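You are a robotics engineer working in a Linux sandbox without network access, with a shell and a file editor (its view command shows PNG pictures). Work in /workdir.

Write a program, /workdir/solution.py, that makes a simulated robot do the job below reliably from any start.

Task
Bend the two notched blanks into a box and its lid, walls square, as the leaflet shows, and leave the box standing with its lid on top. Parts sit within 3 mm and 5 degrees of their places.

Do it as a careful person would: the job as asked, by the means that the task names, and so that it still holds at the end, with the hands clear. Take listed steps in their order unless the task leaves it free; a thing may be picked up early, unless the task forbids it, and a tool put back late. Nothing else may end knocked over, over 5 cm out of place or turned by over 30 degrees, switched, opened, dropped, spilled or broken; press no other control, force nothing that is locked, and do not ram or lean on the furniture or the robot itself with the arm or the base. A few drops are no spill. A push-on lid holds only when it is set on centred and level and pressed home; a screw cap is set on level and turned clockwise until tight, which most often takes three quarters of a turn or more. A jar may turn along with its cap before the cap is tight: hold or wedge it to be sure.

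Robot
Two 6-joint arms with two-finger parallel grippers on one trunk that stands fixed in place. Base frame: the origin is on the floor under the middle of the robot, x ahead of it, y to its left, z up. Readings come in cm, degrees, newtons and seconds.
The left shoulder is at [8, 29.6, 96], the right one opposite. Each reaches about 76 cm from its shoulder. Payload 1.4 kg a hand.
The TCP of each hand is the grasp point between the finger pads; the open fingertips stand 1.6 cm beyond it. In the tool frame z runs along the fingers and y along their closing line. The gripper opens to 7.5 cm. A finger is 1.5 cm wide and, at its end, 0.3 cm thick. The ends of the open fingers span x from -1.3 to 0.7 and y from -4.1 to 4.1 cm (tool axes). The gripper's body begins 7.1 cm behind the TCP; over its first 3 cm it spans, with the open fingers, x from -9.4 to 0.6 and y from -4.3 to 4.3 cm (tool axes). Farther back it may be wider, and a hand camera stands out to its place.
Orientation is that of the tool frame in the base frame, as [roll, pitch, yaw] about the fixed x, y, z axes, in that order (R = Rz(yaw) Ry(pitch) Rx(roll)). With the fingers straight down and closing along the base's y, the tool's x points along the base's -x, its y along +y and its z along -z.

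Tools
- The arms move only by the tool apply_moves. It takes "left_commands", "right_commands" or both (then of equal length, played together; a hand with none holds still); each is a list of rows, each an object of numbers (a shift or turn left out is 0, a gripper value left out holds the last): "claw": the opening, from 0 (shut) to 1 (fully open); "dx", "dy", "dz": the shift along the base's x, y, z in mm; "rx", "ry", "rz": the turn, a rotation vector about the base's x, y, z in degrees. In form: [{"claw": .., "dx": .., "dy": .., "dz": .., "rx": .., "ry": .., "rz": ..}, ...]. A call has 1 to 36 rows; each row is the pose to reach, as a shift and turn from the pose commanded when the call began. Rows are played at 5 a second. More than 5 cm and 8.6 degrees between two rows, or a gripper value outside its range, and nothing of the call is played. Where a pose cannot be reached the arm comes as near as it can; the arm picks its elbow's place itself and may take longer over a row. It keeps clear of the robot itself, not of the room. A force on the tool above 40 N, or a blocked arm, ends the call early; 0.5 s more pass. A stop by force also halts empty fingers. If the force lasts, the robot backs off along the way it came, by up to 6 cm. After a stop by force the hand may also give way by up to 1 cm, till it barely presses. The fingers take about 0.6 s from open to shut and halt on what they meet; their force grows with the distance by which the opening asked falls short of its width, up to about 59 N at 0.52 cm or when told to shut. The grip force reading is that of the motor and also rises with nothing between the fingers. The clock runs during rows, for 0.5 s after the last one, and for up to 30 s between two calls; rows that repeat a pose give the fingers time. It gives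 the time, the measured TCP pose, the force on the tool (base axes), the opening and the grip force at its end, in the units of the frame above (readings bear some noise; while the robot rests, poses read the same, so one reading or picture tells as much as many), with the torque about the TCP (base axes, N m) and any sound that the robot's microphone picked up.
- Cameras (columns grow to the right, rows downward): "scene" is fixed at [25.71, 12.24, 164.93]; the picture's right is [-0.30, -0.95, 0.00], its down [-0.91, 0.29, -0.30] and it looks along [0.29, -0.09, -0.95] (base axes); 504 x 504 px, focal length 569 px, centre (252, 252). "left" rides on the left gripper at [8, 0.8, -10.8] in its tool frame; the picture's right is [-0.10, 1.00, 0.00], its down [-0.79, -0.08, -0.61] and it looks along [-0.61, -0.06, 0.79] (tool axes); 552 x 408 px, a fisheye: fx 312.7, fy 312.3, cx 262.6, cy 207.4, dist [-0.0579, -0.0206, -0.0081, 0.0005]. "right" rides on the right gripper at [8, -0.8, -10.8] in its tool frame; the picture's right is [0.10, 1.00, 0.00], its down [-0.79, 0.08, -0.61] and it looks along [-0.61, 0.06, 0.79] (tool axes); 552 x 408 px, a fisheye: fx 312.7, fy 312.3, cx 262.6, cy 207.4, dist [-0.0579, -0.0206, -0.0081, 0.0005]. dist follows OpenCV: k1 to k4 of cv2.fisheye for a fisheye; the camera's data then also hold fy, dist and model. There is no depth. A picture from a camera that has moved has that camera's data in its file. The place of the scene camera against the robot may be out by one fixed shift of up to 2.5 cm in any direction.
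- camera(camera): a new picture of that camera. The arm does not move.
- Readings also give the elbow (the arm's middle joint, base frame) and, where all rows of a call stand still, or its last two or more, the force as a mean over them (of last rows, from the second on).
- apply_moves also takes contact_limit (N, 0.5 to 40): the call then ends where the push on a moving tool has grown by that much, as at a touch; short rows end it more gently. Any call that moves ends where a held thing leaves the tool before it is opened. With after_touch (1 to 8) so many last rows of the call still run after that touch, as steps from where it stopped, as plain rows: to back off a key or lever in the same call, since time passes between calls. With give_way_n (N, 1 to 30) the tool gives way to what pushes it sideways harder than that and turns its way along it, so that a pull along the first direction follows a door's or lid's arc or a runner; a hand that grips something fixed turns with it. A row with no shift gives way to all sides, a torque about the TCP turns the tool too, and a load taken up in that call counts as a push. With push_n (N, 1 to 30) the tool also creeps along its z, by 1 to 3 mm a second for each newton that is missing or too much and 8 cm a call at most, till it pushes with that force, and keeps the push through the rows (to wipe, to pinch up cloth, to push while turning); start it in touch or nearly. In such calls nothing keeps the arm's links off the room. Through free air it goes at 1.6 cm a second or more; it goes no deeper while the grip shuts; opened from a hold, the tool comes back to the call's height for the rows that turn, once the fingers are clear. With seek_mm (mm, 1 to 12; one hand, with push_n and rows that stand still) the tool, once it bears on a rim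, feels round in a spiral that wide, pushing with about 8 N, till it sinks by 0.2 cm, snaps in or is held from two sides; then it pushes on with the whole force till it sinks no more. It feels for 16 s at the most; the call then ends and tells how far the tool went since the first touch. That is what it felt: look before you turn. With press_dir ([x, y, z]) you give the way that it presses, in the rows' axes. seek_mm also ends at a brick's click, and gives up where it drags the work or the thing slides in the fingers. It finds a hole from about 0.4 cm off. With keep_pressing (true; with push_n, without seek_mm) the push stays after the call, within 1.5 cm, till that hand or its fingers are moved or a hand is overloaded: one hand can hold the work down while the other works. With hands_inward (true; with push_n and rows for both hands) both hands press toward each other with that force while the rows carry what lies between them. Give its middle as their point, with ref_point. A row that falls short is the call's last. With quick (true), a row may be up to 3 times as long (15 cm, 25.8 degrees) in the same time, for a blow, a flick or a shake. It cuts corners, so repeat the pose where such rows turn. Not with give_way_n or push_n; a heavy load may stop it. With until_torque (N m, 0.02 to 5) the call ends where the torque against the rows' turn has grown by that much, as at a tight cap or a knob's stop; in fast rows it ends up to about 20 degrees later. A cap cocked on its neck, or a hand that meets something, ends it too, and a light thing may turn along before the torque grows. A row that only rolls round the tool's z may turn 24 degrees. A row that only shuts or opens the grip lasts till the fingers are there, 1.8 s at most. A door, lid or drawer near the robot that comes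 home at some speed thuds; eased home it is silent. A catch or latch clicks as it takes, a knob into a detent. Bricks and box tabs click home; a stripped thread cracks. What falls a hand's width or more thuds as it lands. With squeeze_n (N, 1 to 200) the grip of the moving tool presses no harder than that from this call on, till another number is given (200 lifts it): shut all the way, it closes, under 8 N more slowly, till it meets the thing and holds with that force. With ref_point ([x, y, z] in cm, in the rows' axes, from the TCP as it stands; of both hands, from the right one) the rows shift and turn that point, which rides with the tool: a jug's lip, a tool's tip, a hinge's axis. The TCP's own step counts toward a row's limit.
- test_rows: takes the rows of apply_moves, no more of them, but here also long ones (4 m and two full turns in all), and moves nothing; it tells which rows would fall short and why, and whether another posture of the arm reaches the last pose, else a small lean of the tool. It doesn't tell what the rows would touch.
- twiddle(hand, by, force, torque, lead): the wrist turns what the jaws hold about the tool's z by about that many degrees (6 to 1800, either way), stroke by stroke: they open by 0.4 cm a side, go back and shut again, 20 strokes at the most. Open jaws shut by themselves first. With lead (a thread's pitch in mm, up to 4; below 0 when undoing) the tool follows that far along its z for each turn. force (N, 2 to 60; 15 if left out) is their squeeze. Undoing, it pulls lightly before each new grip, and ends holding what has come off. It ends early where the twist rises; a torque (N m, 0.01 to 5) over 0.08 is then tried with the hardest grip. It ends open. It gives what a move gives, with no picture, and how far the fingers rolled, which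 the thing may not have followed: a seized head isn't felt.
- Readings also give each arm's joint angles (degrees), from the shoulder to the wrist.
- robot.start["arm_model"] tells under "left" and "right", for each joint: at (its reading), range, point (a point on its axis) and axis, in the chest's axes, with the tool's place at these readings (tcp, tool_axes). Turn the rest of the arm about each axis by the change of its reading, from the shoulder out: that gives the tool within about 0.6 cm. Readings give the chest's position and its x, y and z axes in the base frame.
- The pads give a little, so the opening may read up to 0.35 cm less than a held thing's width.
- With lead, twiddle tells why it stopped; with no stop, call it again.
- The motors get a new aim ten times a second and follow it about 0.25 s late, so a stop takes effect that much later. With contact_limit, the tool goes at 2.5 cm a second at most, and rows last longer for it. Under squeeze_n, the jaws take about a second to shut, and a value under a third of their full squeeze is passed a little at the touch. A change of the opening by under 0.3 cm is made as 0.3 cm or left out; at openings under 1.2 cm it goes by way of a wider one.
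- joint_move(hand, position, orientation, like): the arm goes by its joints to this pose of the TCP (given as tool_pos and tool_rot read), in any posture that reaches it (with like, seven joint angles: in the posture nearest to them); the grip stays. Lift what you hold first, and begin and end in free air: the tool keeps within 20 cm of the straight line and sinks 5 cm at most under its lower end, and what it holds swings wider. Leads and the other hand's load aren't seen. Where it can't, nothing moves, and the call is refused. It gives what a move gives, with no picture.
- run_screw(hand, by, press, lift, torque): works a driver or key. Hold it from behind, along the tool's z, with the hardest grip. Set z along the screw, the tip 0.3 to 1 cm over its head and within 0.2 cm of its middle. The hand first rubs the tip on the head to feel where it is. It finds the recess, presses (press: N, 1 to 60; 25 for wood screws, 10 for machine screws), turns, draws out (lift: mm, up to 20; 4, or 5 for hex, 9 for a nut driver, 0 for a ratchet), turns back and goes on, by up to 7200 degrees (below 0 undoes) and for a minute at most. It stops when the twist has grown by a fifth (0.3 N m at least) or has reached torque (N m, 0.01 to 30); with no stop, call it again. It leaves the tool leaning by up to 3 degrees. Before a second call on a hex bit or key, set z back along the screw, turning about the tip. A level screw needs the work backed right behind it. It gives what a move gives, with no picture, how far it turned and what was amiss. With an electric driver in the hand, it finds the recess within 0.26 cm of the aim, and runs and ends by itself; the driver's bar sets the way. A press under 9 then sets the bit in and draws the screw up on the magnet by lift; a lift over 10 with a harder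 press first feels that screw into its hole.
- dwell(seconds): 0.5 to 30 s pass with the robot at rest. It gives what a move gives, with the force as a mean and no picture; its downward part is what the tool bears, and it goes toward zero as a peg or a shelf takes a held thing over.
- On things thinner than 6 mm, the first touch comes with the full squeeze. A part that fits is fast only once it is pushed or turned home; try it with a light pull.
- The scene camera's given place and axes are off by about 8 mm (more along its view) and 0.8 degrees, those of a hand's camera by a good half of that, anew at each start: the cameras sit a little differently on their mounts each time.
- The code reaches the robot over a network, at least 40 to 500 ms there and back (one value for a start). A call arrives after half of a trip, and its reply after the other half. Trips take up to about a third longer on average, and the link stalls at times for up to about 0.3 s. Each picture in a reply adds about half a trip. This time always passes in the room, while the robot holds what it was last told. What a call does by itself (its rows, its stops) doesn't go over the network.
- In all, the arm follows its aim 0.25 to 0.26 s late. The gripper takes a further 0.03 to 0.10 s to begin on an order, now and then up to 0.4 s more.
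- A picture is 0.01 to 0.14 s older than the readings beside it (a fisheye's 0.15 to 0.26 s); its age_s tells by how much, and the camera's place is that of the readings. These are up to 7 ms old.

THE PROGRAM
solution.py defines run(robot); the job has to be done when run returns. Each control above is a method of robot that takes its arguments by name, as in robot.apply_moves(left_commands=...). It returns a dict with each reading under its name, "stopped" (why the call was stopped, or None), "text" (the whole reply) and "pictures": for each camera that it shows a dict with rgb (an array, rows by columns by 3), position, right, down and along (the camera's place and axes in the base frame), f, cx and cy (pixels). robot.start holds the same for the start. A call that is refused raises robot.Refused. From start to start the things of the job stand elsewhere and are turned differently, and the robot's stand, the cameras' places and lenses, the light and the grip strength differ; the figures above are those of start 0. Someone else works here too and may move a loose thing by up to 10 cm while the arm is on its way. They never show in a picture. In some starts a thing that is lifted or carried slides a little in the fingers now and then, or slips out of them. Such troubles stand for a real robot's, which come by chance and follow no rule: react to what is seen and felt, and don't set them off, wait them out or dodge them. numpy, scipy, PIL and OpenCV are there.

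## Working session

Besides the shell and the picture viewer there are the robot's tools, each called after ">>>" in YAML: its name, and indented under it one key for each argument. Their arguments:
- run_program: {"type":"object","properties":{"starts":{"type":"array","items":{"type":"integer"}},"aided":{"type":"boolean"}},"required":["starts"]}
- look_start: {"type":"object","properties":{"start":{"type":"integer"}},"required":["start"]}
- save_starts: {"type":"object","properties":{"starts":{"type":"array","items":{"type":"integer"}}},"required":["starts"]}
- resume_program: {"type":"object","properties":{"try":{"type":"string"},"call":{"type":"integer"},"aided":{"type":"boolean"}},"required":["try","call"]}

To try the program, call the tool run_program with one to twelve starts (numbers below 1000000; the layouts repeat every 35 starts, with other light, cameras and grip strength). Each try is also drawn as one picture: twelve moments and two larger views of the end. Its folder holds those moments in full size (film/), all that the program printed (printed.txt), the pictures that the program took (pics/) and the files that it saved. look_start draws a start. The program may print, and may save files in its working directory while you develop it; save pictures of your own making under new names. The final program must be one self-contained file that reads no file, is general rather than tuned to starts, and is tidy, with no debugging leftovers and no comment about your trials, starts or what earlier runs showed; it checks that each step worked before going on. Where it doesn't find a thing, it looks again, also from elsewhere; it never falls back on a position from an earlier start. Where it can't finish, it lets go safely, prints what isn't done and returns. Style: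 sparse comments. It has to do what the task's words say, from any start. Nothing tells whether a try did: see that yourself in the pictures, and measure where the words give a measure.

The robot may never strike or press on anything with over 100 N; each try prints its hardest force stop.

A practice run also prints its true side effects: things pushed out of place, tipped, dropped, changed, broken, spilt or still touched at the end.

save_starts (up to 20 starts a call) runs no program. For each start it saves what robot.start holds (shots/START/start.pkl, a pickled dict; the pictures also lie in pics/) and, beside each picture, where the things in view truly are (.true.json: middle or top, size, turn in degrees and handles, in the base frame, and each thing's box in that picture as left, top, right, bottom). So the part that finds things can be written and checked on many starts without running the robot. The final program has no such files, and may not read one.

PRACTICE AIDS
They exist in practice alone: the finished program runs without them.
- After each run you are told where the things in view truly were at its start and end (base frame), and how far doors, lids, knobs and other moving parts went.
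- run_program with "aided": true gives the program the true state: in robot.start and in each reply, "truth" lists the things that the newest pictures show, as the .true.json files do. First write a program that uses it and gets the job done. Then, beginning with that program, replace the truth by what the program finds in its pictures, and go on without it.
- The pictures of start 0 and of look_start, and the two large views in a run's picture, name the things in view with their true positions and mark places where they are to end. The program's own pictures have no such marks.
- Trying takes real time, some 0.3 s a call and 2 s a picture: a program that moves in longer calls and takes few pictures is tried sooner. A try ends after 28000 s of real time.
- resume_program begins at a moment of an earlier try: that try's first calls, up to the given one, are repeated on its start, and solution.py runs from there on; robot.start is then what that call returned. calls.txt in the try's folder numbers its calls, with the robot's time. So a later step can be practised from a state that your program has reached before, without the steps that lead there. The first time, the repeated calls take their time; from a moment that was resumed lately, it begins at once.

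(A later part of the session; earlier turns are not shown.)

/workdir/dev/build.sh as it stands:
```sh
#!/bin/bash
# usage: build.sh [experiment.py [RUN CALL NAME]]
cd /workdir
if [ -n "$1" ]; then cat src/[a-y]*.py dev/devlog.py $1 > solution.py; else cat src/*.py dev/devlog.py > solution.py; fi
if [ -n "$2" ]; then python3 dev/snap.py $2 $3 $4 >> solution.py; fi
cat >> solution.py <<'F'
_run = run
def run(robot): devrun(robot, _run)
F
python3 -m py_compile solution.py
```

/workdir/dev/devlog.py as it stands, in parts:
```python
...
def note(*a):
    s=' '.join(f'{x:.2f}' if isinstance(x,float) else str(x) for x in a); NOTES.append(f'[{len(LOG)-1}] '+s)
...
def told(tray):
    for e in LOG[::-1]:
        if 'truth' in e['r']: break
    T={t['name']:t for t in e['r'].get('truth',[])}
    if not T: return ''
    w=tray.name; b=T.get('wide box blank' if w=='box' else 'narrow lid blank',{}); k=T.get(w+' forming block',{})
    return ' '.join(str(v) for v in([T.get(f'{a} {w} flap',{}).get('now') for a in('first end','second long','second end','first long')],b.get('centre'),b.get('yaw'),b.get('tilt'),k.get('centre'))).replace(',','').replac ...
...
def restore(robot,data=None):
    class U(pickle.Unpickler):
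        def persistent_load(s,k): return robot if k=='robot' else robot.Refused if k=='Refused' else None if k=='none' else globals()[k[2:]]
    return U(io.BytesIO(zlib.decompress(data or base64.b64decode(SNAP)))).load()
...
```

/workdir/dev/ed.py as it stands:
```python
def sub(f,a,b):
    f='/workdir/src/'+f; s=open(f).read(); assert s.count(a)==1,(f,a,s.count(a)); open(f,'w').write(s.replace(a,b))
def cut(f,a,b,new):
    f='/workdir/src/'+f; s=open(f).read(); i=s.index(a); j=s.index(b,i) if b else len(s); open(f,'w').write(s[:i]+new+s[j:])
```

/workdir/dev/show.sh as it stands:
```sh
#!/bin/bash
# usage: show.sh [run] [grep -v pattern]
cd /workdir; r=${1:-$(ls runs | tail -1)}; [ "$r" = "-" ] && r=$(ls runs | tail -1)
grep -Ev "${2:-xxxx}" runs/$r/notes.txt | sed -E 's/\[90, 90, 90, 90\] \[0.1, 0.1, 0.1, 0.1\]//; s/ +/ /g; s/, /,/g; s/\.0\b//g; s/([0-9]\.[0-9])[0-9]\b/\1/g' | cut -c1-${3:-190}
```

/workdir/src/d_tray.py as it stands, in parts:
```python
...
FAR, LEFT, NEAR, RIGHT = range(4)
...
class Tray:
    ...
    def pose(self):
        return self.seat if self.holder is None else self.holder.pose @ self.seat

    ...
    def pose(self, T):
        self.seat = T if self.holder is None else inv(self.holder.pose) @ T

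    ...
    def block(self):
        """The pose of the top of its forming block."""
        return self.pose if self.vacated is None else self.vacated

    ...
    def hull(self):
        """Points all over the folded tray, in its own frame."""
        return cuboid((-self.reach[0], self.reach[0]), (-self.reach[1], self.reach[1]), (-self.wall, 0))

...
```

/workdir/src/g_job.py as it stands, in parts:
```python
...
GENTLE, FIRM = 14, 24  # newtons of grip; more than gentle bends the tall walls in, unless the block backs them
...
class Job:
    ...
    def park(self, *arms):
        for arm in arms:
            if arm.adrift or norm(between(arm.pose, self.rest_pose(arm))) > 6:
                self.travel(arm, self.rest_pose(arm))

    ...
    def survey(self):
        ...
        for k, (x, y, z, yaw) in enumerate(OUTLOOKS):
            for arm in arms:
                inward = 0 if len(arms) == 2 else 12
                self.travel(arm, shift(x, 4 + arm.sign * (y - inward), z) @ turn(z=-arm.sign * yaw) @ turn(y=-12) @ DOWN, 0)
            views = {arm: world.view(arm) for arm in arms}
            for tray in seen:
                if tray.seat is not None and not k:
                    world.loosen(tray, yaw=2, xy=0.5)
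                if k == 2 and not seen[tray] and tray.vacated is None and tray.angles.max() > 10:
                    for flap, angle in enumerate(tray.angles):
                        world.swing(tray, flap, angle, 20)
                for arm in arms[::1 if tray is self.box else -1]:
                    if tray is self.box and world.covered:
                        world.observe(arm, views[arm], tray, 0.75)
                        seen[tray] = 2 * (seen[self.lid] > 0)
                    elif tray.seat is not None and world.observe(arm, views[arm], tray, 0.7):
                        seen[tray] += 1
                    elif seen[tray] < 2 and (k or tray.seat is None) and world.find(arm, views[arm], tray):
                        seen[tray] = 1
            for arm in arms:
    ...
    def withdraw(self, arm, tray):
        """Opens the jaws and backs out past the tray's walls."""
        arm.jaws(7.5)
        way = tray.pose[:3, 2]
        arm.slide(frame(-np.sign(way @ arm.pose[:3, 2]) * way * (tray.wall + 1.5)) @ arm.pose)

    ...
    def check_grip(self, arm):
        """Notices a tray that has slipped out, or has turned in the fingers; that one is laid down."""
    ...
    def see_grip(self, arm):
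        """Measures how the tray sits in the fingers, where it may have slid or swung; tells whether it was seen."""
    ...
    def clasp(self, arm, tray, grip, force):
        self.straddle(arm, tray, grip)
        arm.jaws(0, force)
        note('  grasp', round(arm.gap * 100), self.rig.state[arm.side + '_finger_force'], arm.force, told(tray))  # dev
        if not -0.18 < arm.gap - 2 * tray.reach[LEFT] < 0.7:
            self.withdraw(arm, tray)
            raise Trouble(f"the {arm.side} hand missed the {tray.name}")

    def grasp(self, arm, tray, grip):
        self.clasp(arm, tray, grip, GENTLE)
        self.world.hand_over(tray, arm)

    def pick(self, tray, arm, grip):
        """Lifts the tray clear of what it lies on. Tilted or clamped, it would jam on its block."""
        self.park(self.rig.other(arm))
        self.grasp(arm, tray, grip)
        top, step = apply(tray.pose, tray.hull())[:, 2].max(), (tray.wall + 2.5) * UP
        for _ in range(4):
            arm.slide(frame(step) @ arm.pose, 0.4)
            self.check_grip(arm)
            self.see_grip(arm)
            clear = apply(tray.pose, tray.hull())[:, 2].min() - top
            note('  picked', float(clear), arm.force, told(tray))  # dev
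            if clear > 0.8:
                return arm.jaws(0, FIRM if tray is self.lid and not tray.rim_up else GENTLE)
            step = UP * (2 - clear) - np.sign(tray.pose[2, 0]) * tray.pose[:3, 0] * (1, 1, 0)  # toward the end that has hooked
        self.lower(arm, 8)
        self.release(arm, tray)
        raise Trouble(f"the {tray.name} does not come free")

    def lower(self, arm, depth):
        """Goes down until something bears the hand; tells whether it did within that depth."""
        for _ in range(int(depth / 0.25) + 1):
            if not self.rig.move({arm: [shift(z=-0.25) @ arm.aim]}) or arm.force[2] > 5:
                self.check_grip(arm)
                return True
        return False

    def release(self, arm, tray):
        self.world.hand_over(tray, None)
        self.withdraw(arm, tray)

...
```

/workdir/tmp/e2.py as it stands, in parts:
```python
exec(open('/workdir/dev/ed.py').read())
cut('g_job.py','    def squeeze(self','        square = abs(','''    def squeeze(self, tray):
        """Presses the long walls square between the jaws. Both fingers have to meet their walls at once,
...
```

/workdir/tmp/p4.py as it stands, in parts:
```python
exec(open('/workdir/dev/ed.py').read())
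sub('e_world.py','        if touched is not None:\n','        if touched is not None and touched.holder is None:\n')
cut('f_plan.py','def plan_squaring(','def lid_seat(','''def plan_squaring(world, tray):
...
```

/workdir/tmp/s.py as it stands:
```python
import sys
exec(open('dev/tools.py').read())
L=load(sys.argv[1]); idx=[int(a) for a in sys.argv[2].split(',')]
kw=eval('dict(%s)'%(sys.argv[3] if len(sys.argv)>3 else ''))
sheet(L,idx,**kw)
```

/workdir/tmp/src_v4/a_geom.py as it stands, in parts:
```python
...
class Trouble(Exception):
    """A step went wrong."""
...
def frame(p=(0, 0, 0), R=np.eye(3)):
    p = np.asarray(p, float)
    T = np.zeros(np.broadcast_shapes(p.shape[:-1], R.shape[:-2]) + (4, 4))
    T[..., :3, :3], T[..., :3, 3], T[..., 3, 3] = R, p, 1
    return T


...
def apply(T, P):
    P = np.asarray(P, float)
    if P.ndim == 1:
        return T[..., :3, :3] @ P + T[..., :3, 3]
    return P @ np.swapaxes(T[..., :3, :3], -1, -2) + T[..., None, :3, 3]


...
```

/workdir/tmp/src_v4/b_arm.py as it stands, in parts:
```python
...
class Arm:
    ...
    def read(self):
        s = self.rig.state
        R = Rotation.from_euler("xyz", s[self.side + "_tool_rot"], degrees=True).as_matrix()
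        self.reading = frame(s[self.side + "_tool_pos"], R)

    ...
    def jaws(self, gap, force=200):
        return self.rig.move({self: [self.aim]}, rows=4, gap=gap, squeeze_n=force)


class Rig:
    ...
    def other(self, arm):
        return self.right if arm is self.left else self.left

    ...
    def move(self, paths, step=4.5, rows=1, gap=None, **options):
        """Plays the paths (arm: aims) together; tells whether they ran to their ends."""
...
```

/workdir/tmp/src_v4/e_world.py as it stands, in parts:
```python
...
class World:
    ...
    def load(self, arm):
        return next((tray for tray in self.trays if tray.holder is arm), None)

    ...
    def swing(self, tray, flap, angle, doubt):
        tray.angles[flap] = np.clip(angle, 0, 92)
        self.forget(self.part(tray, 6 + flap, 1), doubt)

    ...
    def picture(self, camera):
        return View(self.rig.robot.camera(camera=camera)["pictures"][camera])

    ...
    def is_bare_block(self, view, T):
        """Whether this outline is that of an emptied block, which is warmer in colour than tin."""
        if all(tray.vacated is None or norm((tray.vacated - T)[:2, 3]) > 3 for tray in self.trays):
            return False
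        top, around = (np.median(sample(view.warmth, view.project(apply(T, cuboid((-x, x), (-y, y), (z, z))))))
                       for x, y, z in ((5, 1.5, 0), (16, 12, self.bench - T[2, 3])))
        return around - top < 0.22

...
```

```bash
cd /workdir; grep -E "grasp 5[26]" runs/0[23]*/notes.txt | cut -c1-200; grep -E "grasp" runs/03*/notes.txt | cut -c1-60 | head -30
```

```text
runs/030_start1/notes.txt:[483]   grasp 521 17.50 [1.26 1.45 0.43] [91.0 92.3 90.9 93.5] [44.8 8.7 76.0] -24.0 0 [45.1 -0.7 78.2]
runs/030_start1/notes.txt:[504]   grasp 521 9.40 [ 0.05 -0.28 -0.15] [91.0 92.3 90.9 93.5] [44.8 8.7 76.0] -24.0 0 [45.1 -0.7 78.2]
runs/030_start1/notes.txt:[526]   grasp 521 18.20 [-1.5  -1.4  -0.16] [91.0 92.3 90.9 93.5] [44.8 8.7 76.0] -24.0 0 [45.1 -0.7 78.2]
runs/030_start1/notes.txt:[548]   grasp 521 18.20 [1.08 1.15 0.51] [91.0 92.3 90.9 93.5] [44.8 8.7 76.0] -24.0 0 [45.1 -0.7 78.2]
runs/030_start1/notes.txt:[572]   grasp 525 11.20 [ 1.25  1.19 -0.09] [91.0 92.3 90.9 93.5] [44.8 8.7 76.0] -24.0 0 [45.1 -0.7 78.2]
runs/033_start3/notes.txt:[474]   grasp 567 22.60 [-1.91  1.33  0.03] [88.7 89.4 89.5 89.0] [59.0 -0.8 76.0] -79.0 0 [46.8 0.3 77.5]
runs/033_start3/notes.txt:[537]   grasp 569 16.50 [ 0.24 -0.23  0.8 ] [88.7 89.4 89.5 89.0] [59.0 -0.8 76.0] -79.0 0 [46.7 -0.1 77.5]
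runs/030_start1/notes.txt:[363]   grasp 548 15.20 [-0.46  0.
runs/030_start1/notes.txt:[483]   grasp 521 17.50 [1.26 1.45
runs/030_start1/notes.txt:[504]   grasp 521 9.40 [ 0.05 -0.2
runs/030_start1/notes.txt:[526]   grasp 521 18.20 [-1.5  -1.
runs/030_start1/notes.txt:[548]   grasp 521 18.20 [1.08 1.15
runs/030_start1/notes.txt:[572]   grasp 525 11.20 [ 1.25  1.
runs/032_start1/notes.txt:[79]   grasp 545 22.30 [ 0.41  0.1
runs/032_start1/notes.txt:[155]   grasp 541 21.80 [ 0.96 -0.
runs/032_start1/notes.txt:[233]   grasp 587 21.50 [1.39 0.91
runs/032_start1/notes.txt:[316]   grasp 587 20.00 [1.03 0.38
runs/032_start1/notes.txt:[336]   grasp 545 15.20 [0.37 0.54
runs/032_start1/notes.txt:[353]   grasp 538 15.30 [-0.15 -0.
runs/032_start1/notes.txt:[386]   grasp 591 11.50 [-0.07 -0.
runs/033_start3/notes.txt:[77]   grasp 542 21.90 [-0.16  0.0
runs/033_start3/notes.txt:[146]   grasp 542 21.50 [-0.19 -0.
runs/033_start3/notes.txt:[382]   grasp 592 21.30 [ 0.79 -0.
runs/033_start3/notes.txt:[474]   grasp 567 22.60 [-1.91  1.
runs/033_start3/notes.txt:[490]   grasp 542 14.70 [-0.51  0.
runs/033_start3/notes.txt:[509]   grasp 538 13.10 [ 0.15 -0.
runs/033_start3/notes.txt:[537]   grasp 569 16.50 [ 0.24 -0.
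runs/033_start6/notes.txt:[77]   grasp 546 20.90 [-0.87  0.4
runs/033_start6/notes.txt:[152]   grasp 541 20.90 [-1.26  0.
runs/033_start6/notes.txt:[240]   grasp 588 20.20 [0.7  0.17
runs/033_start6/notes.txt:[325]   grasp 590 20.50 [-2.42 -1.
runs/033_start6/notes.txt:[348]   grasp 541 15.10 [-1.52  0.
runs/033_start6/notes.txt:[364]   grasp 538 13.60 [ 0.34 -0.
runs/033_start6/notes.txt:[391]   grasp 590 14.90 [0.58 0.34
runs/033_start8/notes.txt:[83]   grasp 546 20.70 [-0.46  0.2
runs/033_start8/notes.txt:[161]   grasp 543 20.90 [ 1.14 -0.
runs/033_start8/notes.txt:[244]   grasp 594 20.90 [0.58 0.26
```

```bash
cd /workdir; cat > tmp/e3.py <<'E'
exec(open('/workdir/dev/ed.py').read())
sub('g_job.py','''                if k == 2 and not seen[tray] and tray.vacated is None and tray.angles.max() > 10:
                    for flap, angle in enumerate(tray.angles):
                        world.swing(tray, flap, angle, 20)
''','''                if k == 3 and not seen[tray] and tray.vacated is None and tray.folded:
                    tray.vacated, tray.side_known = tray.pose, False
''')
sub('g_job.py','''        if not -0.18 < arm.gap - 2 * tray.reach[LEFT] < 0.7:
            self.withdraw(arm, tray)
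''','''        excess = arm.gap - 2 * tray.reach[LEFT]
        if not -0.08 < excess < 0.7:
            self.withdraw(arm, tray)
            if -0.3 < excess < 0 and tray.folded and tray.vacated is None:  # the bare block
                tray.vacated, tray.seat, tray.side_known = tray.pose, None, False
''')
sub('e_world.py','return around - top < 0.22','return around - top < 0.17')
E
python3 tmp/e3.py; dev/build.sh; echo ok
```

```text
ok
```

>>> run_program:
  starts: [8,9,3,6]
  aided: true

```text
start 8: the program ran to its end; ended at 920 s after 559 calls; force stops 0; side effects: none; picture: runs/037_start8/film.png
truly, at the start (base frame, cm): 
truly, at the end (base frame, cm): narrow lid blank middle [48.2, -17.6, 79.7], turned -1.0 degrees; second end lid flap middle [41.0, -17.4, 78.6], turned to 90.2 degrees (shut 0.0, open 90.0); second end box flap middle [41.2, -17.5, 77.8], turned to 90.9 degrees (shut 0.0, open 90.0); first long lid flap middle [48.2, -20.4, 78.6], turned to 93.4 degrees (shut 0.0, open 90.0); second long box flap middle [48.1, -20.2, 77.8], turned to 92.5 degrees (shut 0.0, open 90.0); square steel offcut middle [46.6, -54.7, 76.2], turned 174.0 degrees; square steel offcut middle [46.3, -57.2, 76.1], turned 104.0 degrees; second long lid flap middle [48.3, -14.6, 78.6], turned to 89.5 degrees (shut 0.0, open 90.0); first long box flap middle [48.2, -15.0, 77.8], turned to 91.6 degrees (shut 0.0, open 90.0); box forming block middle [48.7, 12.0, 78.2], turned -22.0 degrees; square steel offcut middle [49.8, -56.1, 76.2], turned 148.0 degrees; square steel offcut middle [52.9, -54.0, 76.3], turned 160.0 degrees; square steel offcut middle [46.5, -60.4, 76.3], turned 118.0 degrees; square steel offcut middle [51.5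, -58.5, 76.0], turned 111.0 degrees; square steel offcut middle [54.7, -55.8, 76.2], turned 137.0 degrees; square steel offcut middle [45.5, -64.6, 76.1], turned 143.0 degrees
truly, parts that move: second long lid flap turns from 0 (shut) to 90 (open) degrees: 0 at the start, 0 to 89.5 on the way, 89.5 at the end; first long lid flap turns from 0 (shut) to 90 (open) degrees: 0 at the start, 0 to 93.8 on the way, 93.4 at the end; first end lid flap turns from 0 (shut) to 90 (open) degrees: 0 at the start, 0 to 91.9 on the way, 91.6 at the end; second end lid flap turns from 0 (shut) to 90 (open) degrees: 0 at the start, 0 to 90.3 on the way, 90.2 at the end; first long box flap turns from 0 (shut) to 90 (open) degrees: 90.5 at the start, 90.4 to 91.6 on the way, 91.6 at the end; first end box flap turns from 0 (shut) to 90 (open) degrees: 90.3 at the start, 90.3 to 90.3 on the way, 90.3 at the end; second long box flap turns from 0 (shut) to 90 (open) degrees: 91.2 at the start, 91.1 to 92.5 on the way, 92.5 at the end; second end box flap turns from 0 (shut) to 90 (open) degrees: 90.9 at the start, 90.9 to 90.9 on the way, 90.9 at the end
Looking again: the walls of the lid are not square.
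Done: the box stands with its lid on.

start 9: the program ran to its end; ended at 729 s after 441 calls; force stops 0; side effects: none; picture: runs/037_start9/film.png
truly, at the start (base frame, cm): 
truly, at the end (base frame, cm): narrow lid blank middle [37.1, 1.0, 79.7], turned 91.0 degrees; square steel offcut middle [41.6, -44.7, 76.2], turned 174.0 degrees; square steel offcut middle [41.3, -47.2, 76.1], turned 104.0 degrees; square steel offcut middle [44.7, -46.1, 76.2], turned 148.0 degrees; square steel offcut middle [41.5, -50.4, 76.3], turned 118.0 degrees; square steel offcut middle [47.9, -44.0, 76.3], turned 160.0 degrees; square steel offcut middle [46.5, -48.5, 76.0], turned 111.0 degrees; square steel offcut middle [49.7, -45.8, 76.2], turned 137.0 degrees; square steel offcut middle [40.5, -54.7, 76.1], turned 143.0 degrees; box forming block middle [48.2, 21.6, 78.2], turned 32.0 degrees; square steel offcut middle [44.8, -54.1, 76.3], turned 154.0 degrees; square steel offcut middle [47.7, -51.7, 76.3], turned 178.0 degrees; square steel offcut middle [49.6, -52.1, 76.1], turned 129.0 degrees; square steel offcut middle [40.8, -60.8, 76.0], turned 142.0 degrees; first end lid flap middle [36.9, 8.2, 78.6], turned to 92.5 degrees (shut 0.0, open 90.0); square steel offcut middle [46.3, -58.4, 76.2], turned 147.0 degrees
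truly, parts that move: second long lid flap turns from 0 (shut) to 90 (open) degrees: 0.1 at the start, 0.1 to 91 on the way, 91 at the end; first long lid flap turns from 0 (shut) to 90 (open) degrees: 0 at the start, 0 to 89.6 on the way, 89.6 at the end; first end lid flap turns from 0 (shut) to 90 (open) degrees: 0 at the start, 0 to 92.9 on the way, 92.5 at the end; second end lid flap turns from 0 (shut) to 90 (open) degrees: 0 at the start, 0 to 89.8 on the way, 89.6 at the end; first long box flap turns from 0 (shut) to 90 (open) degrees: 91.4 at the start, 91.2 to 92.3 on the way, 92.3 at the end; second end box flap turns from 0 (shut) to 90 (open) degrees: 90.5 at the start, 90.3 to 90.5 on the way, 90.3 at the end; second long box flap turns from 0 (shut) to 90 (open) degrees: 90.3 at the start, 90.1 to 90.9 on the way, 90.9 at the end; first end box flap turns from 0 (shut) to 90 (open) degrees: 90.8 at the start, 90.7 to 90.8 on the way, 90.7 at the end
Done: the box stands with its lid on.

start 3: the program ran to its end; ended at 815 s after 490 calls; force stops 0; side effects: none; picture: runs/037_start3/film.png
truly, at the start (base frame, cm): 
truly, at the end (base frame, cm): narrow lid blank middle [41.5, -7.1, 79.7], turned -46.0 degrees; square steel offcut middle [41.6, -44.7, 76.2], turned 174.0 degrees; square steel offcut middle [41.3, -47.2, 76.1], turned 104.0 degrees; square steel offcut middle [44.7, -46.1, 76.2], turned 148.0 degrees; square steel offcut middle [41.5, -50.4, 76.3], turned 118.0 degrees; box forming block middle [46.8, 21.8, 78.2], turned -24.0 degrees; square steel offcut middle [47.9, -44.0, 76.3], turned 160.0 degrees; square steel offcut middle [46.5, -48.5, 76.0], turned 111.0 degrees; square steel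 offcut middle [40.5, -54.7, 76.1], turned 143.0 degrees; square steel offcut middle [49.7, -45.8, 76.2], turned 137.0 degrees; square steel offcut middle [44.8, -54.1, 76.3], turned 154.0 degrees; square steel offcut middle [47.7, -51.7, 76.3], turned 178.0 degrees; square steel offcut middle [49.6, -52.1, 76.1], turned 129.0 degrees; square steel offcut middle [40.8, -60.8, 76.0], turned 142.0 degrees; square steel offcut middle [46.3, -58.4, 76.2], turned 147.0 degrees; first long lid flap middle [39.4, -9.2, 78.6], turned to 90.2 degrees (shut 0.0, open 90.0)
truly, parts that move: first long lid flap turns from 0 (shut) to 90 (open) degrees: 0 at the start, 0 to 90.2 on the way, 90.2 at the end; second long lid flap turns from 0 (shut) to 90 (open) degrees: 0 at the start, 0 to 90.9 on the way, 90.9 at the end; second end lid flap turns from 0 (shut) to 90 (open) degrees: 0 at the start, 0 to 92.1 on the way, 91.9 at the end; first end lid flap turns from 0 (shut) to 90 (open) degrees: 0 at the start, 0 to 90.5 on the way, 90.3 at the end; first long box flap turns from 0 (shut) to 90 (open) degrees: 91.2 at the start, 91 to 92.1 on the way, 92.1 at the end; first end box flap turns from 0 (shut) to 90 (open) degrees: 90.4 at the start, 89.7 to 90.4 on the way, 89.7 at the end; second long box flap turns from 0 (shut) to 90 (open) degrees: 90.5 at the start, 90.4 to 91.5 on the way, 91.5 at the end; second end box flap turns from 0 (shut) to 90 (open) degrees: 90.8 at the start, 90.7 to 90.8 on the way, 90.7 at the end
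Done: the box stands with its lid on.

start 6: the program ran to its end; ended at 897 s after 562 calls; force stops 0; side effects: none; picture: runs/037_start6/film.png
truly, at the start (base frame, cm): 
truly, at the end (base frame, cm): narrow lid blank middle [39.3, -12.9, 79.7], turned -61.0 degrees; first end lid flap middle [42.8, -19.2, 78.6], turned to 92.0 degrees (shut 0.0, open 90.0); first end box flap middle [42.9, -19.2, 77.8], turned to 83.4 degrees (shut 0.0, open 90.0); square steel offcut middle [36.6, -54.7, 76.2], turned 174.0 degrees; first long lid flap middle [36.8, -14.3, 78.6], turned to 91.9 degrees (shut 0.0, open 90.0); second long box flap middle [37.1, -14.2, 77.8], turned to 91.2 degrees (shut 0.0, open 90.0); square steel offcut middle [42.9, -54.0, 76.3], turned 160.0 degrees; square steel offcut middle [36.3, -57.2, 76.1], turned 104.0 degrees; square steel offcut middle [39.7, -56.1, 76.2], turned 148.0 degrees; small tapping hammer middle [43.6, -27.7, 76.9], turned -170.0 degrees; square steel offcut middle [44.7, -55.8, 76.2], turned 137.0 degrees; second long lid flap middle [41.9, -11.5, 78.6], turned to 89.4 degrees (shut 0.0, open 90.0); square steel offcut middle [36.5, -60.4, 76.3], turned 118.0 degrees; square steel offcut middle [41.5, -58.5, 76.0], turned 111.0 degrees; first long box flap middle [41.7, -11.6, 77.8], turned to 92.0 degrees (shut 0.0, open 90.0); box forming block middle [43.0, 9.6, 78.2], turned -22.0 degrees
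truly, parts that move: second long box flap turns from 0 (shut) to 90 (open) degrees: 0 at the start, 0 to 91.2 on the way, 91.2 at the end; first long box flap turns from 0 (shut) to 90 (open) degrees: 0 at the start, 0 to 92.2 on the way, 92 at the end; second end lid flap turns from 0 (shut) to 90 (open) degrees: 0 at the start, 0 to 90.3 on the way, 90.1 at the end; second end box flap turns from 0 (shut) to 90 (open) degrees: 0 at the start, 0 to 91.1 on the way, 90.8 at the end; second long lid flap turns from 0 (shut) to 90 (open) degrees: 0 at the start, 0 to 89.4 on the way, 89.4 at the end; first end box flap turns from 0 (shut) to 90 (open) degrees: 0 at the start, 0 to 90.5 on the way, 83.4 at the end; first long lid flap turns from 0 (shut) to 90 (open) degrees: 0 at the start, 0 to 91.9 on the way, 91.9 at the end; first end lid flap turns from 0 (shut) to 90 (open) degrees: 0 at the start, 0 to 92.2 on the way, 92 at the end
Looking again: the box does not come free.
Looking again: the lid does not go on.
Done: the box stands with its lid on.
```

```bash
cd /workdir; dev/show.sh 037_start6 "  see|cheapest|mount|baulk| at " 200 | tail -62
```

```text
[275] slewed [ 0.5 0.2 0.1 -0. 0.3 -0.0] [ 1.8 1.2 -0.1] 5.9 [46.7 -8.5] [0 86.9 0 90.5] [47.3 -8.7 79.3] -12 177 [47.3 -8.6 77.5]
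[278] slewed [ 0.1 0.2 4.0 -0.2 0.1 0.1] [1.1 1.3 2.1] 5.9 [46.8 -8.5] [0 87 0 90.9] [47.6 -8.6 79.3] -66 177 [47.5 -8.4 77.5]
[281] slewed [ 0.5 0.0 0.1 -0.0 0.2 -0.0] [1.4 1.0 1.0] 5.9 [44.2 -9.6] [0 87.1 0 91.1] [44.9 -9.9 79.3] -66 177 [44.8 -9.6 77.5]
[284] slewn [44.3 -9.7 78.7] -65.5 [0 87.1 0 91.1] [44.9 -9.9 79] -66 180 [44.8 -9.6 77.5]
[284] plan lid [3.8 3.4 9.9] 2 [26.2,-4,92.1,0.4,1.7,0] N 13/12 m 30 0 [27.5,6.8,70.1,0.4,1.7,0] N 11/12 m 30
[321] home [16,16] [2.1,5.8] [88.5 87.1 90.1 91] [44.8 -9.6 79] -66 180 [44.8 -9.6 77.5]
[322] home [16,16] [0.1,2.2] [92.1 87.1 90.2 91] [44.8 -9.6 79] -66 180 [44.8 -9.6 77.5]
[323] home [16,16] [-0.3,-0.3] [92.2 87.1 90.2 91] [44.8 -9.6 79] -66 180 [44.8 -9.6 77.5]
[326] bent True [92.2 87.1 90.3 91] [44.8 -9.6 79] -66 180 [44.8 -9.6 77.5] [91. 90. 91. 90.] [0. 0.0] [0.0 0.2]
[336] formed lid [90.2 87.4 90.3 90. ] [92.2 87.1 90.3 91] [44.8 -9.6 79] -66 180 [44.8 -9.6 77.5]
[336] slew right lid 3.0 54.2 3.0 1.2
[345] grasp 593 20.5 [-0.4 0.0 0.0] [92.2 87.2 90.3 91.1] [44.8 -9.6 79.2] -66 179 [44.8 -9.6 77.5]
[349] slewed [ 1.2 -0.0 -0.0 -0.0 0.3 0.1] [-0.7 0.0 0.6] 5.9 [47.2 -8.1] [92.2 87.5 90.2 91.2] [48 -8.2 79.2] -66 180 [48 -8.1 77.5]
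[352] slewed [-0.3 -0.3 -4.1 0.0 -0.0 0.0] [0.2 0. 0.6] 5.9 [47.2 -8.2 ] [92 87.7 90.1 91.3] [47.9 -8.7 79.3] -17 178 [47.9 -8.7 77.5]
[356] slewed [-0.0 -0.4 0.6 0.2 -0.0 0.2 ] [3.5 0.8 0.2] 5.9 [48.0 -5.3] [92 87.9 90.1 91.4] [49 -5.9 79.1] -17 178 [48.9 -5.8 77.5]
[359] slewn [48.3 -5.4 78.6] -16.3 
[359] lid on? -5.0 0.2 
[371] grasp 541 13.6 [0.3 0.6 0.2] 
[373] picked -0.8 [ 5.6 -0.5 -6.9] 
[375] picked -0.1 [ 4.5 -2. -6.8] 
[377] picked 0.2 [ 2.3 -4.4 -6.5] 
[379] picked 0.7 [ 1.2 -5.6 -7.1] 
[413] TROUBLE the box does not come free | 
[423] box [45.7 8.1 81.9] -23.4 [90. 91. 90. 90.]
[423] lid [48.2 -5.6 78.6] -16.7 [90. 87. 89. 90.]
[423] lid on? -6.9 0.3 
[433] grasp 543 14.5 [ 2.3 -1.0 0.5] 
[435] picked -3.5 [-0.6 0.3 -1.5] 
[437] picked 2.1 [-4.3 2.3 -1.5] 
[438] turn left [35.8 25.2 90.7 ] [ 36. -14. 75.6] -60.0
[451] grasp 541 10.3 [ 0.2 -0.2 0.3] 
[467] landed [-1.0 0.4 5.2] [-0.1 -0.8 -0.1 0.1 0.0 -0.3] 
[470] set down [ 36. -14.0 75.2] -60.7 
[479] grasp 593 11.9 [-0.1 -0.1 0.9] [92 88 90.1 91.5] [49 -5.9 79] -17 180 [48.9 -5.8 77.5]
[481] picked 2.0 [ 0.5 0.0 -1.9] [92 88.1 90.1 91.5] [48.9 -5.9 83.4] -17 180 [48.9 -5.8 77.5]
[486] over [True] 0.0 ] [30.7 -18.7 85] 12 ] [37 -14 76] -6
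[489] over [True,True] 0.1 ] [33.8 -17.7 84.2] 12 ] [37 -14 76] -6
[492] over [True,True,False] 0.2 ] [35.9 -15.5 83.4] 12 ] [37 -14 76] -6
[494] entry [-0.2 0.1 0.0 -0.0 -0.0 0.0] [-1. 0. 0.] ] [36 -15.3 82] 12 ] [37 -14 76] -6
[495] entry [-0.2 0.3 0.2 -0.0 -0.0 -0. ] [ 1. -0. -0.] ] [35.5 -14.4 81.9] 12 ] [36.5 -13.2 76] -6
[498] entry [-0.8 -0.3 -0.1 0.0 -0.2 0.1] [-5. -4. 19.] ] [35.7 -14 81.6] 12 ] [36.5 -12.9 76] -6
[501] entry [-0.6 -0.4 -0.2 0.1 -0.3 0.1] [-4. -3. 13.] ] [36.5 -13.5 81.6] 12 ] [37.3 -12.5 76] -6
[504] entry [-1.6 0.6 -0.3 -0.4 -0.6 0.1] [-6. -3. 32.] ] [37.2 -13 81.8] 11 ] [37.4 -12.5 76] -6
[506] home 1.5 [92 88.5 90.1 91.8] [37.3 -12.9 81.8] 119 178 [48.9 -5.8 77.5] [83.5 91.1 90.9 92.1] [37.5 -12.4 76] -61 0 [43 9.6 78.2]
[508] home 1.5 [92 88.6 90.1 91.8] [37.4 -12.8 81.8] 119 179 [48.9 -5.8 77.5] [83.5 91.1 90.8 92.1] [37.6 -12.4 76] -61 0 [43 9.6 78.2]
[510] home 1.5 [92 88.6 90.1 91.9] [37.5 -12.7 81.8] 119 179 [48.9 -5.8 77.5] [83.4 91.1 90.8 92.1] [37.7 -12.3 76] -61 0 [43 9.6 78.2]
[512] home 1.6 [92 88.6 90.1 91.9] [37.5 -12.8 81.8] 119 178 [48.9 -5.8 77.5] [83.4 91.1 90.8 92] [37.7 -12.2 76] -61 0 [43 9.6 78.2]
[514] home 1.6 [92 88.7 90.1 91.9] [37.6 -12.7 81.8] 119 177 [48.9 -5.8 77.5] [83.4 91.2 90.8 92] [37.8 -12.2 76] -61 0 [43 9.6 78.2]
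[515] TROUBLE the lid does not go on [83.4 91.2 90.8 92] [37.8 -12.2 76] -61 0 [43 9.6 78.2] | [92 88.7 90.1 91.9] [37.3 -13 85.4] 119 178 [48.9 -5.8 77.5]
[521] box [ 36.9 -12.2 75.4] -60.5 [90. 91. 90. 91.]
[521] lid [ 31.1 -35.9 95.1] 0.3 [90. 90. 88. 90.]
[521] lid on? 16.1 2.6 [92 88.9 90.1 91.9] [31.3 -35.8 95.9] 0 174 [48.9 -5.8 77.5]
[525] over [True] 0.1 ] [30.3 -14.9 86.2] -6 ] [37.8 -12.2 76] -6
[528] over [True,True] 0.1 ] [33 -13 84.3] -6 ] [37.8 -12.2 76] -6
[531] over [True,True,True] 0.1 ] [36.2 -12.6 83.5] -6 ] [37.8 -12.2 76] -6
[532] entry [ 0.0 0.0 -0.2 0. -0.0 0.0] [-0. 1. 0.] ] [36.4 -12.5 82.3] -6 ] [37.8 -12.2 76] -6
[534] entry [ 0.1 0.0 0.0 -0.0 0.0 0.0] [-1. 0. 0.] ] [37 -13.4 82.2] -6 ] [38.1 -12.8 76] -6
[537] entry [ 0.0 0.3 0.1 -0.0 -0.0 -0.0] [-2. -0. 0.] ] [37.5 -13.7 81.5] -6 ] [38.4 -13.2 76] -6
[540] entry [-0.0 0.1 -0.0 0. 0.0 0.0] [-1. -0. 1.] ] [38.5 -13.3 81.6] -6 ] [38.9 -13 76] -6
[542] entry [ 0.2 -0.1 0.1 -0.0 0.0 0.0] [-2. -1. 0.] ] [39.3 -12.9 80.9] -6 ] [39.3 -12.9 76] -6
[550] home 0.1 [92 89.4 90.1 91.9] [39.3 -12.9 79.8] -61 178 [48.9 -5.8 77.5] [83.4 91.2 90.8 92] [39.4 -12.9 76] -61 0 [43 9.6 78.2]
[560] lid on? 0.1 1.5 [92 89.4 90.1 91.9] [39.3 -12.9 79.7] -61 180 [48.9 -5.8 77.5]
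```

View /workdir/runs/037_start6/film.png

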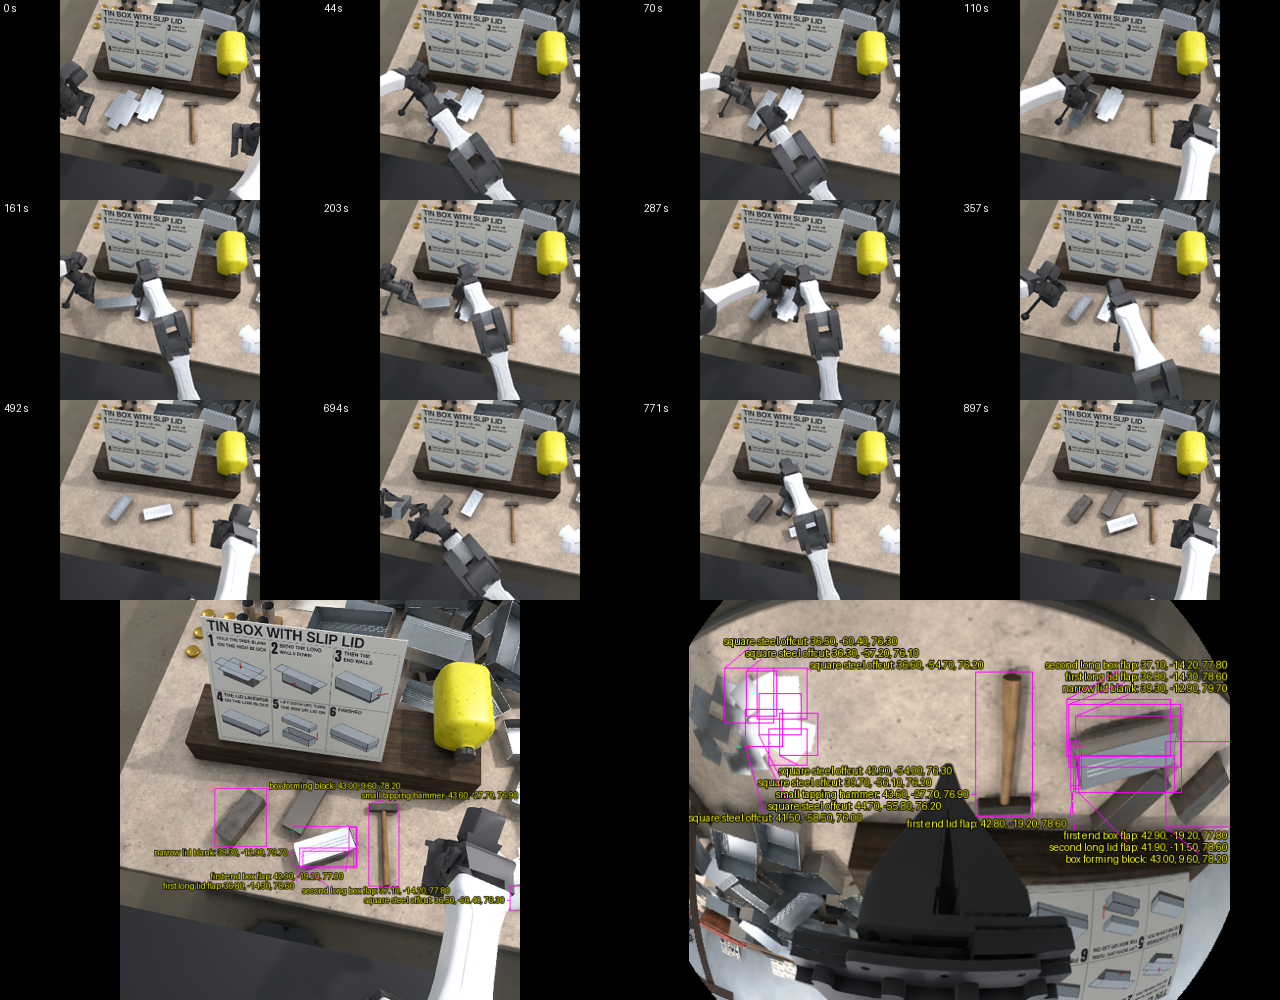

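```bash
cd /workdir; awk -F'[][]' '$2>=359 && $2<=438' runs/037_start6/notes.txt | cut -c1-170; for r in 037_start8 037_start9 037_start3 033_start6 032_start1 033_start3; do echo $r; grep -A1 -B1 "picked" runs/$r/notes.txt | grep -E "picked|see" | cut -c1-150; done; python3 tmp/s.py 037_start6 369,373,375,377,379,435 "k=1,cols=3"
```

```text
[359]   see r lid 100 156 chi 1 [-0.1, -0.1, -1.3, 0.3, -0.1, -0.1] [90, 87, 90, 90]
[359]   slewn [48.3  -5.45 78.66] -16.30 
[359]   lid on? -5.09 0.21 
[359]   cheapest set the box down 1.00
[359]   cheapest turn the box over 5.09
[362]   see r box 98 147 chi 8 [0.1, 0.1, 0.4, -0.4, 0.1, 0.2] [90, 90, 90, 91]
[364]   see r box 97 146 chi 4 [0.0, 0.0, 0.2, -0.1, 0.0, 0.0] [90, 90, 90, 91]
[371]   grasp 541 13.60 [0.37 0.67 0.25] 
[373]   see r box 87 71 chi 10 [2.8, 6.7, -0.0, 0.3, 0.1, -1.0] [90, 90, 90, 90]
[373]   picked -0.87 [ 5.69 -0.51 -6.94] 
[375]   see r box 81 63 chi 14 [2.4, 5.8, 1.7, -0.3, 0.1, -0.4] [90, 90, 90, 90]
[375]   picked -0.16 [ 4.5  -2.   -6.84] 
[377]   see r box 78 60 chi 6 [1.2, 4.6, -1.5, -0.2, 0.1, -0.2] [90, 90, 90, 90]
[377]   picked 0.25 [ 2.31 -4.41 -6.59] 
[379]   see r box 81 62 chi 3 [1.6, 3.8, -0.2, -0.0, -0.0, 0.1] [90, 90, 90, 90]
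[379]   picked 0.74 [ 1.22 -5.6  -7.16] 
[413] TROUBLE the box does not come free  | 
[419]   see l box 97 137 chi 7 [-2.1, 2.8, -2.1, 1.0, -0.8, -0.1] [90, 91, 90, 90]
[419]   see r box 96 309 chi 2 [0.8, -0.1, 1.2, -0.0, 0.2, 0.2] [90, 91, 90, 90]
[419]   see r lid 95 205 chi 1 [-0.1, 0.1, -0.9, 0.0, -0.4, -0.1] [90, 88, 90, 90]
[419]   see l lid 96 279 chi 4 [0.1, -0.1, 0.6, 0.1, 0.3, -0.1] [90, 87, 90, 90]
[423]   see l box 80 147 chi 4 [0.5, -0.2, 0.3, -0.0, 0.1, 0.0] [90, 91, 90, 90]
[423]   see r box 87 283 chi 2 [-0.0, 0.2, -0.0, -0.1, -0.1, 0.1] [90, 91, 90, 90]
[423]   see r lid 95 237 chi 1 [-0.0, 0.0, -0.1, 0.0, 0.0, -0.0] [90, 87, 89, 90]
[423]   see l lid 92 266 chi 8 [-0.3, 0.3, -0.0, -0.1, -0.0, 0.1] [90, 87, 89, 90]
[423] box [45.78  8.17 81.95] -23.42 [90. 91. 90. 90.]
[423] lid [48.27 -5.69 78.63] -16.70 [90. 87. 89. 90.]
[423]   lid on? -6.93 0.31 
[423]   cheapest set the box down 1.04
[423]   cheapest turn the box over 7.74
[426]   see l box 99 155 chi 5 [0.5, -0.1, 0.8, -0.1, -0.1, 0.1] [90, 91, 90, 90]
[433]   grasp 543 14.50 [ 2.35 -1.07  0.57] 
[435]   see l box 93 149 chi 2 [-1.3, -2.2, 0.5, -0.0, -0.0, -0.1] [90, 91, 90, 90]
[435]   picked -3.52 [-0.65  0.37 -1.58] 
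[437]   see l box 92 145 chi 1 [0.4, -0.0, -0.0, -0.0, 0.0, 0.0] [90, 91, 90, 90]
[437]   picked 2.16 [-4.32  2.3  -1.52] 
[438]   cheapest set the box down 1.04
[438]   cheapest turn the box over 4.86
[438] turn left [35.8  25.27 90.7 ] [ 36.   -14.    75.68] -60.00
037_start8
[476]   see l box 99 182 chi 1 [1.0, 2.1, -0.1, -0.0, 0.0, 0.2] [90, 90, 90, 90]
[476]   picked 1.90 [ 0.24  0.07 -1.61] [90.3 91.1 90.9 90.4] [49.1 11.9 86.3] -21.0 177 [48.7 12.0 78.2]
[520]   see r lid 100 167 chi 1 [-0.6, 0.2, -0.2, -0.1, 0.0, 0.2] [92, 89, 89, 90]
[520]   picked 2.31 [ 1.27  0.44 -1.03] [91.6 88.9 90.2 93.2] [49.7 -7.4 83.6] -7.0 179 [49.7 -7.3 77.5]
037_start9
[352]   see l box 100 186 chi 2 [1.9, -4.4, 0.1, 0.0, 0.1, -0.3] [90, 90, 89, 90]
[352]   picked -0.40 [-1.65 -1.5  -4.9 ] [90.7 90.2 90.4 91.3] [47.2 21.0 85.3] 32.0 165 [48.2 21.6 78.2]
[354]   see l box 92 106 chi 1 [1.4, -3.5, -0.2, 0.0, 0.0, -0.3] [90, 90, 89, 90]
[354]   picked -0.30 [-0.11 -0.84 -4.61] [90.7 90.1 90.3 91.2] [45.9 20.2 86.7] 32.0 150 [48.2 21.6 78.2]
[356]   see l box 83 66 chi 10 [3.4, -4.4, 0.4, 0.1, 0.0, -0.4] [90, 90, 89, 90]
[356]   picked 1.05 [ 1.12 -0.02 -1.38] [90.7 90.1 90.3 91.3] [45.1 19.7 88.6] 32.0 141 [48.2 21.6 78.2]
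[400]   see r lid 96 145 chi 1 [0.7, -0.3, 0.6, -0.0, 0.2, 0.0] [92, 90, 88, 89]
[400]   picked 2.12 [-0.82 -0.28 -0.92] [92.5 90.3 89.6 88.7] [52.4 0.6 83.6] 18.0 179 [52.4 0.6 77.5]
037_start3
[401]   see l box 100 141 chi 1 [1.1, 2.7, -0.1, 0.2, -0.1, -0.4] [90, 90, 90, 90]
[401]   picked -0.93 [-1.87  1.1  -5.47] [89.7 90.4 90.8 91.1] [45.5 22.4 85.1] -23.0 162 [46.8 21.8 78.2]
[403]   see l box 100 65 chi 2 [1.6, 7.2, -0.7, -0.1, 0.0, 0.1] [90, 90, 90, 90]
[403]   picked -0.86 [-0.26  0.3  -5.36] [89.7 90.4 90.7 91.1] [43.6 23.2 86.8] -23.0 144 [46.8 21.8 78.2]
[405]   see l box 95 64 chi 13 [-0.4, -4.7, 0.7, 0.3, -0.2, -0.6] [90, 90, 90, 90]
[405]   picked 1.13 [ 0.86 -0.13 -1.44] [89.7 90.4 90.7 91.0] [42.8 23.7 89.3] -24.0 131 [46.8 21.8 78.2]
[447]   see l lid 97 163 chi 1 [0.3, 0.5, -0.0, -0.1, -0.0, 0.2] [88, 90, 91, 89]
[447]   picked 2.28 [ 0.4  -0.47 -1.54] [90.3 89.7 91.9 89.4] [46.7 0.2 83.5] -44.0 180 [46.7 0.1 77.5]
033_start6
[350]   see l box 91 138 chi 3 [0.6, 3.9, 0.0, -0.0, -0.1, 0.3] [90, 91, 90, 90]
[350]   picked 0.64 [ 0.54 -0.25 -1.57] [90.4 90.1 90.8 91.4] [43.6 10.0 86.5] -23.0 164 [43.2 10.0 78.2]
[352]   see l box 91 140 chi 1 [-1.9, 0.6, -0.5, 0.0, -0.0, -0.0] [90, 91, 90, 90]
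[352]   picked 2.05 [-2.62  1.32 -0.73] [90.4 90.2 90.8 91.5] [44.5 9.5 88.0] -23.0 164 [43.2 10.0 78.2]
[393]   see r lid 89 132 chi 0 [-1.2, -0.0, -0.1, -0.0, 0.0, 0.0] [90, 90, 89, 90]
[393]   picked 2.00 [-0.66 -0.19 -1.44] [88.0 87.8 91.6 94.0] [48.0 -5.7 83.5] -17.0 178 [48.1 -5.7 77.5]
032_start1
[338]   see r box 85 116 chi 1 [-1.0, -1.5, 1.7, 0.0, 0.2, -0.0] [89, 90, 89, 90]
[338]   picked 1.80 [ 0.36  0.02 -1.32] [90.4 89.8 90.8 91.7] [45.7 9.5 86.0] -9.0 179 [45.7 9.5 78.2]
[388]   see r lid 100 168 chi 1 [-0.7, 0.5, -0.2, 0.0, -0.1, 0.1] [90, 89, 87, 90]
[388]   picked 2.14 [ 1.75  0.75 -0.69] [91.5 89.5 87.3 91.8] [51.5 -11.8 83.4] 35.0 180 [51.5 -11.8 77.5]
033_start3
[492]   see l box 79 94 chi 16 [-6.8, -6.5, 0.2, -0.2, 0.0, -1.3] [90, 90, 91, 90]
[492]   picked -0.24 [-1.76  1.07 -5.34] [90.3 91.2 90.5 90.3] [45.0 22.0 85.1] -24.0 162 [46.3 21.4 78.2]
[494]   see l box 100 73 chi 1 [0.2, -3.9, 0.7, -0.4, 0.2, 0.0] [90, 90, 91, 90]
[494]   picked -1.17 [-0.74  0.55 -5.41] [90.4 91.2 90.4 90.3] [43.5 22.6 86.4] -24.0 147 [46.3 21.4 78.2]
[496]   see l box 95 68 chi 11 [-0.9, -5.8, -0.0, 0.4, -0.2, -0.2] [90, 90, 91, 90]
[496]   picked 1.30 [-0.17  0.29 -1.38] [90.4 91.2 90.3 90.2] [42.6 23.1 88.9] -24.0 134 [46.3 21.4 78.2]Traceback (most recent call last):
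  File "/workdir/tmp/s.py", line 5, in <module>
    sheet(L,idx,**kw)
    ~~~~~^^^^^^^^^^^^
  File "<string>", line 40, in sheet
  File "<string>", line 17, in pic
IndexError: list index out of range
```

```bash
cd /workdir; cat > tmp/e4.py <<'E'
exec(open('/workdir/dev/ed.py').read())
cut('g_job.py','    def pick(self','    def lower(self','''    def ease_up(self, arm, height):
        """Rises in short steps and gives way sideways, so that no wall drags on the block."""
        start = arm.pose[2, 3]
        for _ in range(int(height / 0.2)):
            force = arm.force
            note('    ease', (arm.pose[2, 3] - start), force @ (self.world.load(arm).pose[:3, :3]), told(self.world.load(arm)))  # dev
            step = np.r_[np.clip(0.05 * force[:2], -0.25, 0.25), 0.4 if force[2] > -3.5 else 0.05]
            if arm.pose[2, 3] > start + height or not self.rig.move({arm: [frame(step) @ arm.aim]}):
                break

    def pick(self, tray, arm, grip):
        """Lifts the tray clear of what it lies on. Tilted or clamped, it would jam on its block."""
        self.park(self.rig.other(arm))
        self.grasp(arm, tray, grip)
        top = apply(tray.pose, tray.hull())[:, 2].max()
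        self.ease_up(arm, tray.wall + 0.5)
        for _ in range(4):
            self.check_grip(arm)
            self.see_grip(arm)
            clear = apply(tray.pose, tray.hull())[:, 2].min() - top
            note('  picked', float(clear), arm.force, told(tray))  # dev
            if clear > 0.8:
                return arm.jaws(0, FIRM if tray is self.lid and not tray.rim_up else GENTLE)
            self.ease_up(arm, 1.5 - clear)
        self.lower(arm, 8)
        self.release(arm, tray)
        raise Trouble(f"the {tray.name} does not come free")

''')
E
python3 tmp/e4.py; for r in 037_start6 037_start9 037_start3; do python3 dev/snap.py $r | tr '\n' ' '; echo; done; cat > dev/x2.py <<'E'
def run(robot):
    job,args=restore(robot)
    job.pick(*args)
    job.world.picture('scene')
    note('end',told(job.box))
E
dev/build.sh dev/x2.py 037_start6 359 pick
```

```text
0:work 6:survey 14:form 14:fold 20:stroke 57:squeeze 79:slew 98:fold 107:stroke 137:press_home 148:survey 156:slew 176:form 176:fold 181:stroke 218:squeeze 236:survey 245:squeeze 265:slew 284:fold 289:stroke 320:press_home 328:survey 336:slew 359:assemble 359:orient 359:turn_over 359:pick 415:work 415:survey 423:assemble 423:orient 423:turn_over 423:pick 455:set_down 470:orient 470:cover 470:pick 517:work 517:survey 521:assemble 521:orient 521:cover 552:survey 
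0:work 6:survey 14:form 14:fold 24:stroke 55:squeeze 74:slew 90:fold 95:stroke 131:press_home 141:survey 149:slew 168:form 168:fold 177:stroke 219:squeeze 239:slew 258:fold 267:stroke 306:press_home 314:survey 322:slew 342:assemble 342:orient 342:turn_over 342:pick 375:set_down 389:orient 389:cover 389:pick 431:survey 
0:work 6:survey 14:form 14:fold 24:stroke 61:squeeze 83:slew 100:fold 105:stroke 145:press_home 155:survey 163:slew 183:form 183:fold 188:stroke 209:survey 223:stroke 240:survey 254:stroke 283:squeeze 303:slew 319:fold 324:stroke 360:press_home 369:survey 377:slew 392:assemble 392:orient 392:turn_over 392:pick 423:set_down 437:orient 437:cover 437:pick 480:survey 
```

>>> resume_program:
  try: "037_start6"
  call: 359
  aided: true

```text
start 6: the program ran to its end; ended at 651 s after 84 calls; force stops 0; side effects: tin body long a is still touched; tin body long b is still touched; picture: runs/038_start6/film.png
truly, at the start (base frame, cm): 
truly, at the end (base frame, cm): 
truly, parts that move: second long box flap turns from 0 (shut) to 90 (open) degrees: 0 at the start, 0 to 90.1 on the way, 90.1 at the end; first long box flap turns from 0 (shut) to 90 (open) degrees: 0 at the start, 0 to 91.6 on the way, 91.6 at the end; second end lid flap turns from 0 (shut) to 90 (open) degrees: 0 at the start, 0 to 90.3 on the way, 90.1 at the end; second end box flap turns from 0 (shut) to 90 (open) degrees: 0 at the start, 0 to 91.1 on the way, 90.9 at the end; second long lid flap turns from 0 (shut) to 90 (open) degrees: 0 at the start, 0 to 87.9 on the way, 87.9 at the end; first end box flap turns from 0 (shut) to 90 (open) degrees: 0 at the start, 0 to 90.5 on the way, 90.4 at the end; first long lid flap turns from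 0 (shut) to 90 (open) degrees: 0 at the start, 0 to 91.4 on the way, 91.4 at the end; first end lid flap turns from 0 (shut) to 90 (open) degrees: 0 at the start, 0 to 92.2 on the way, 92 at the end
```

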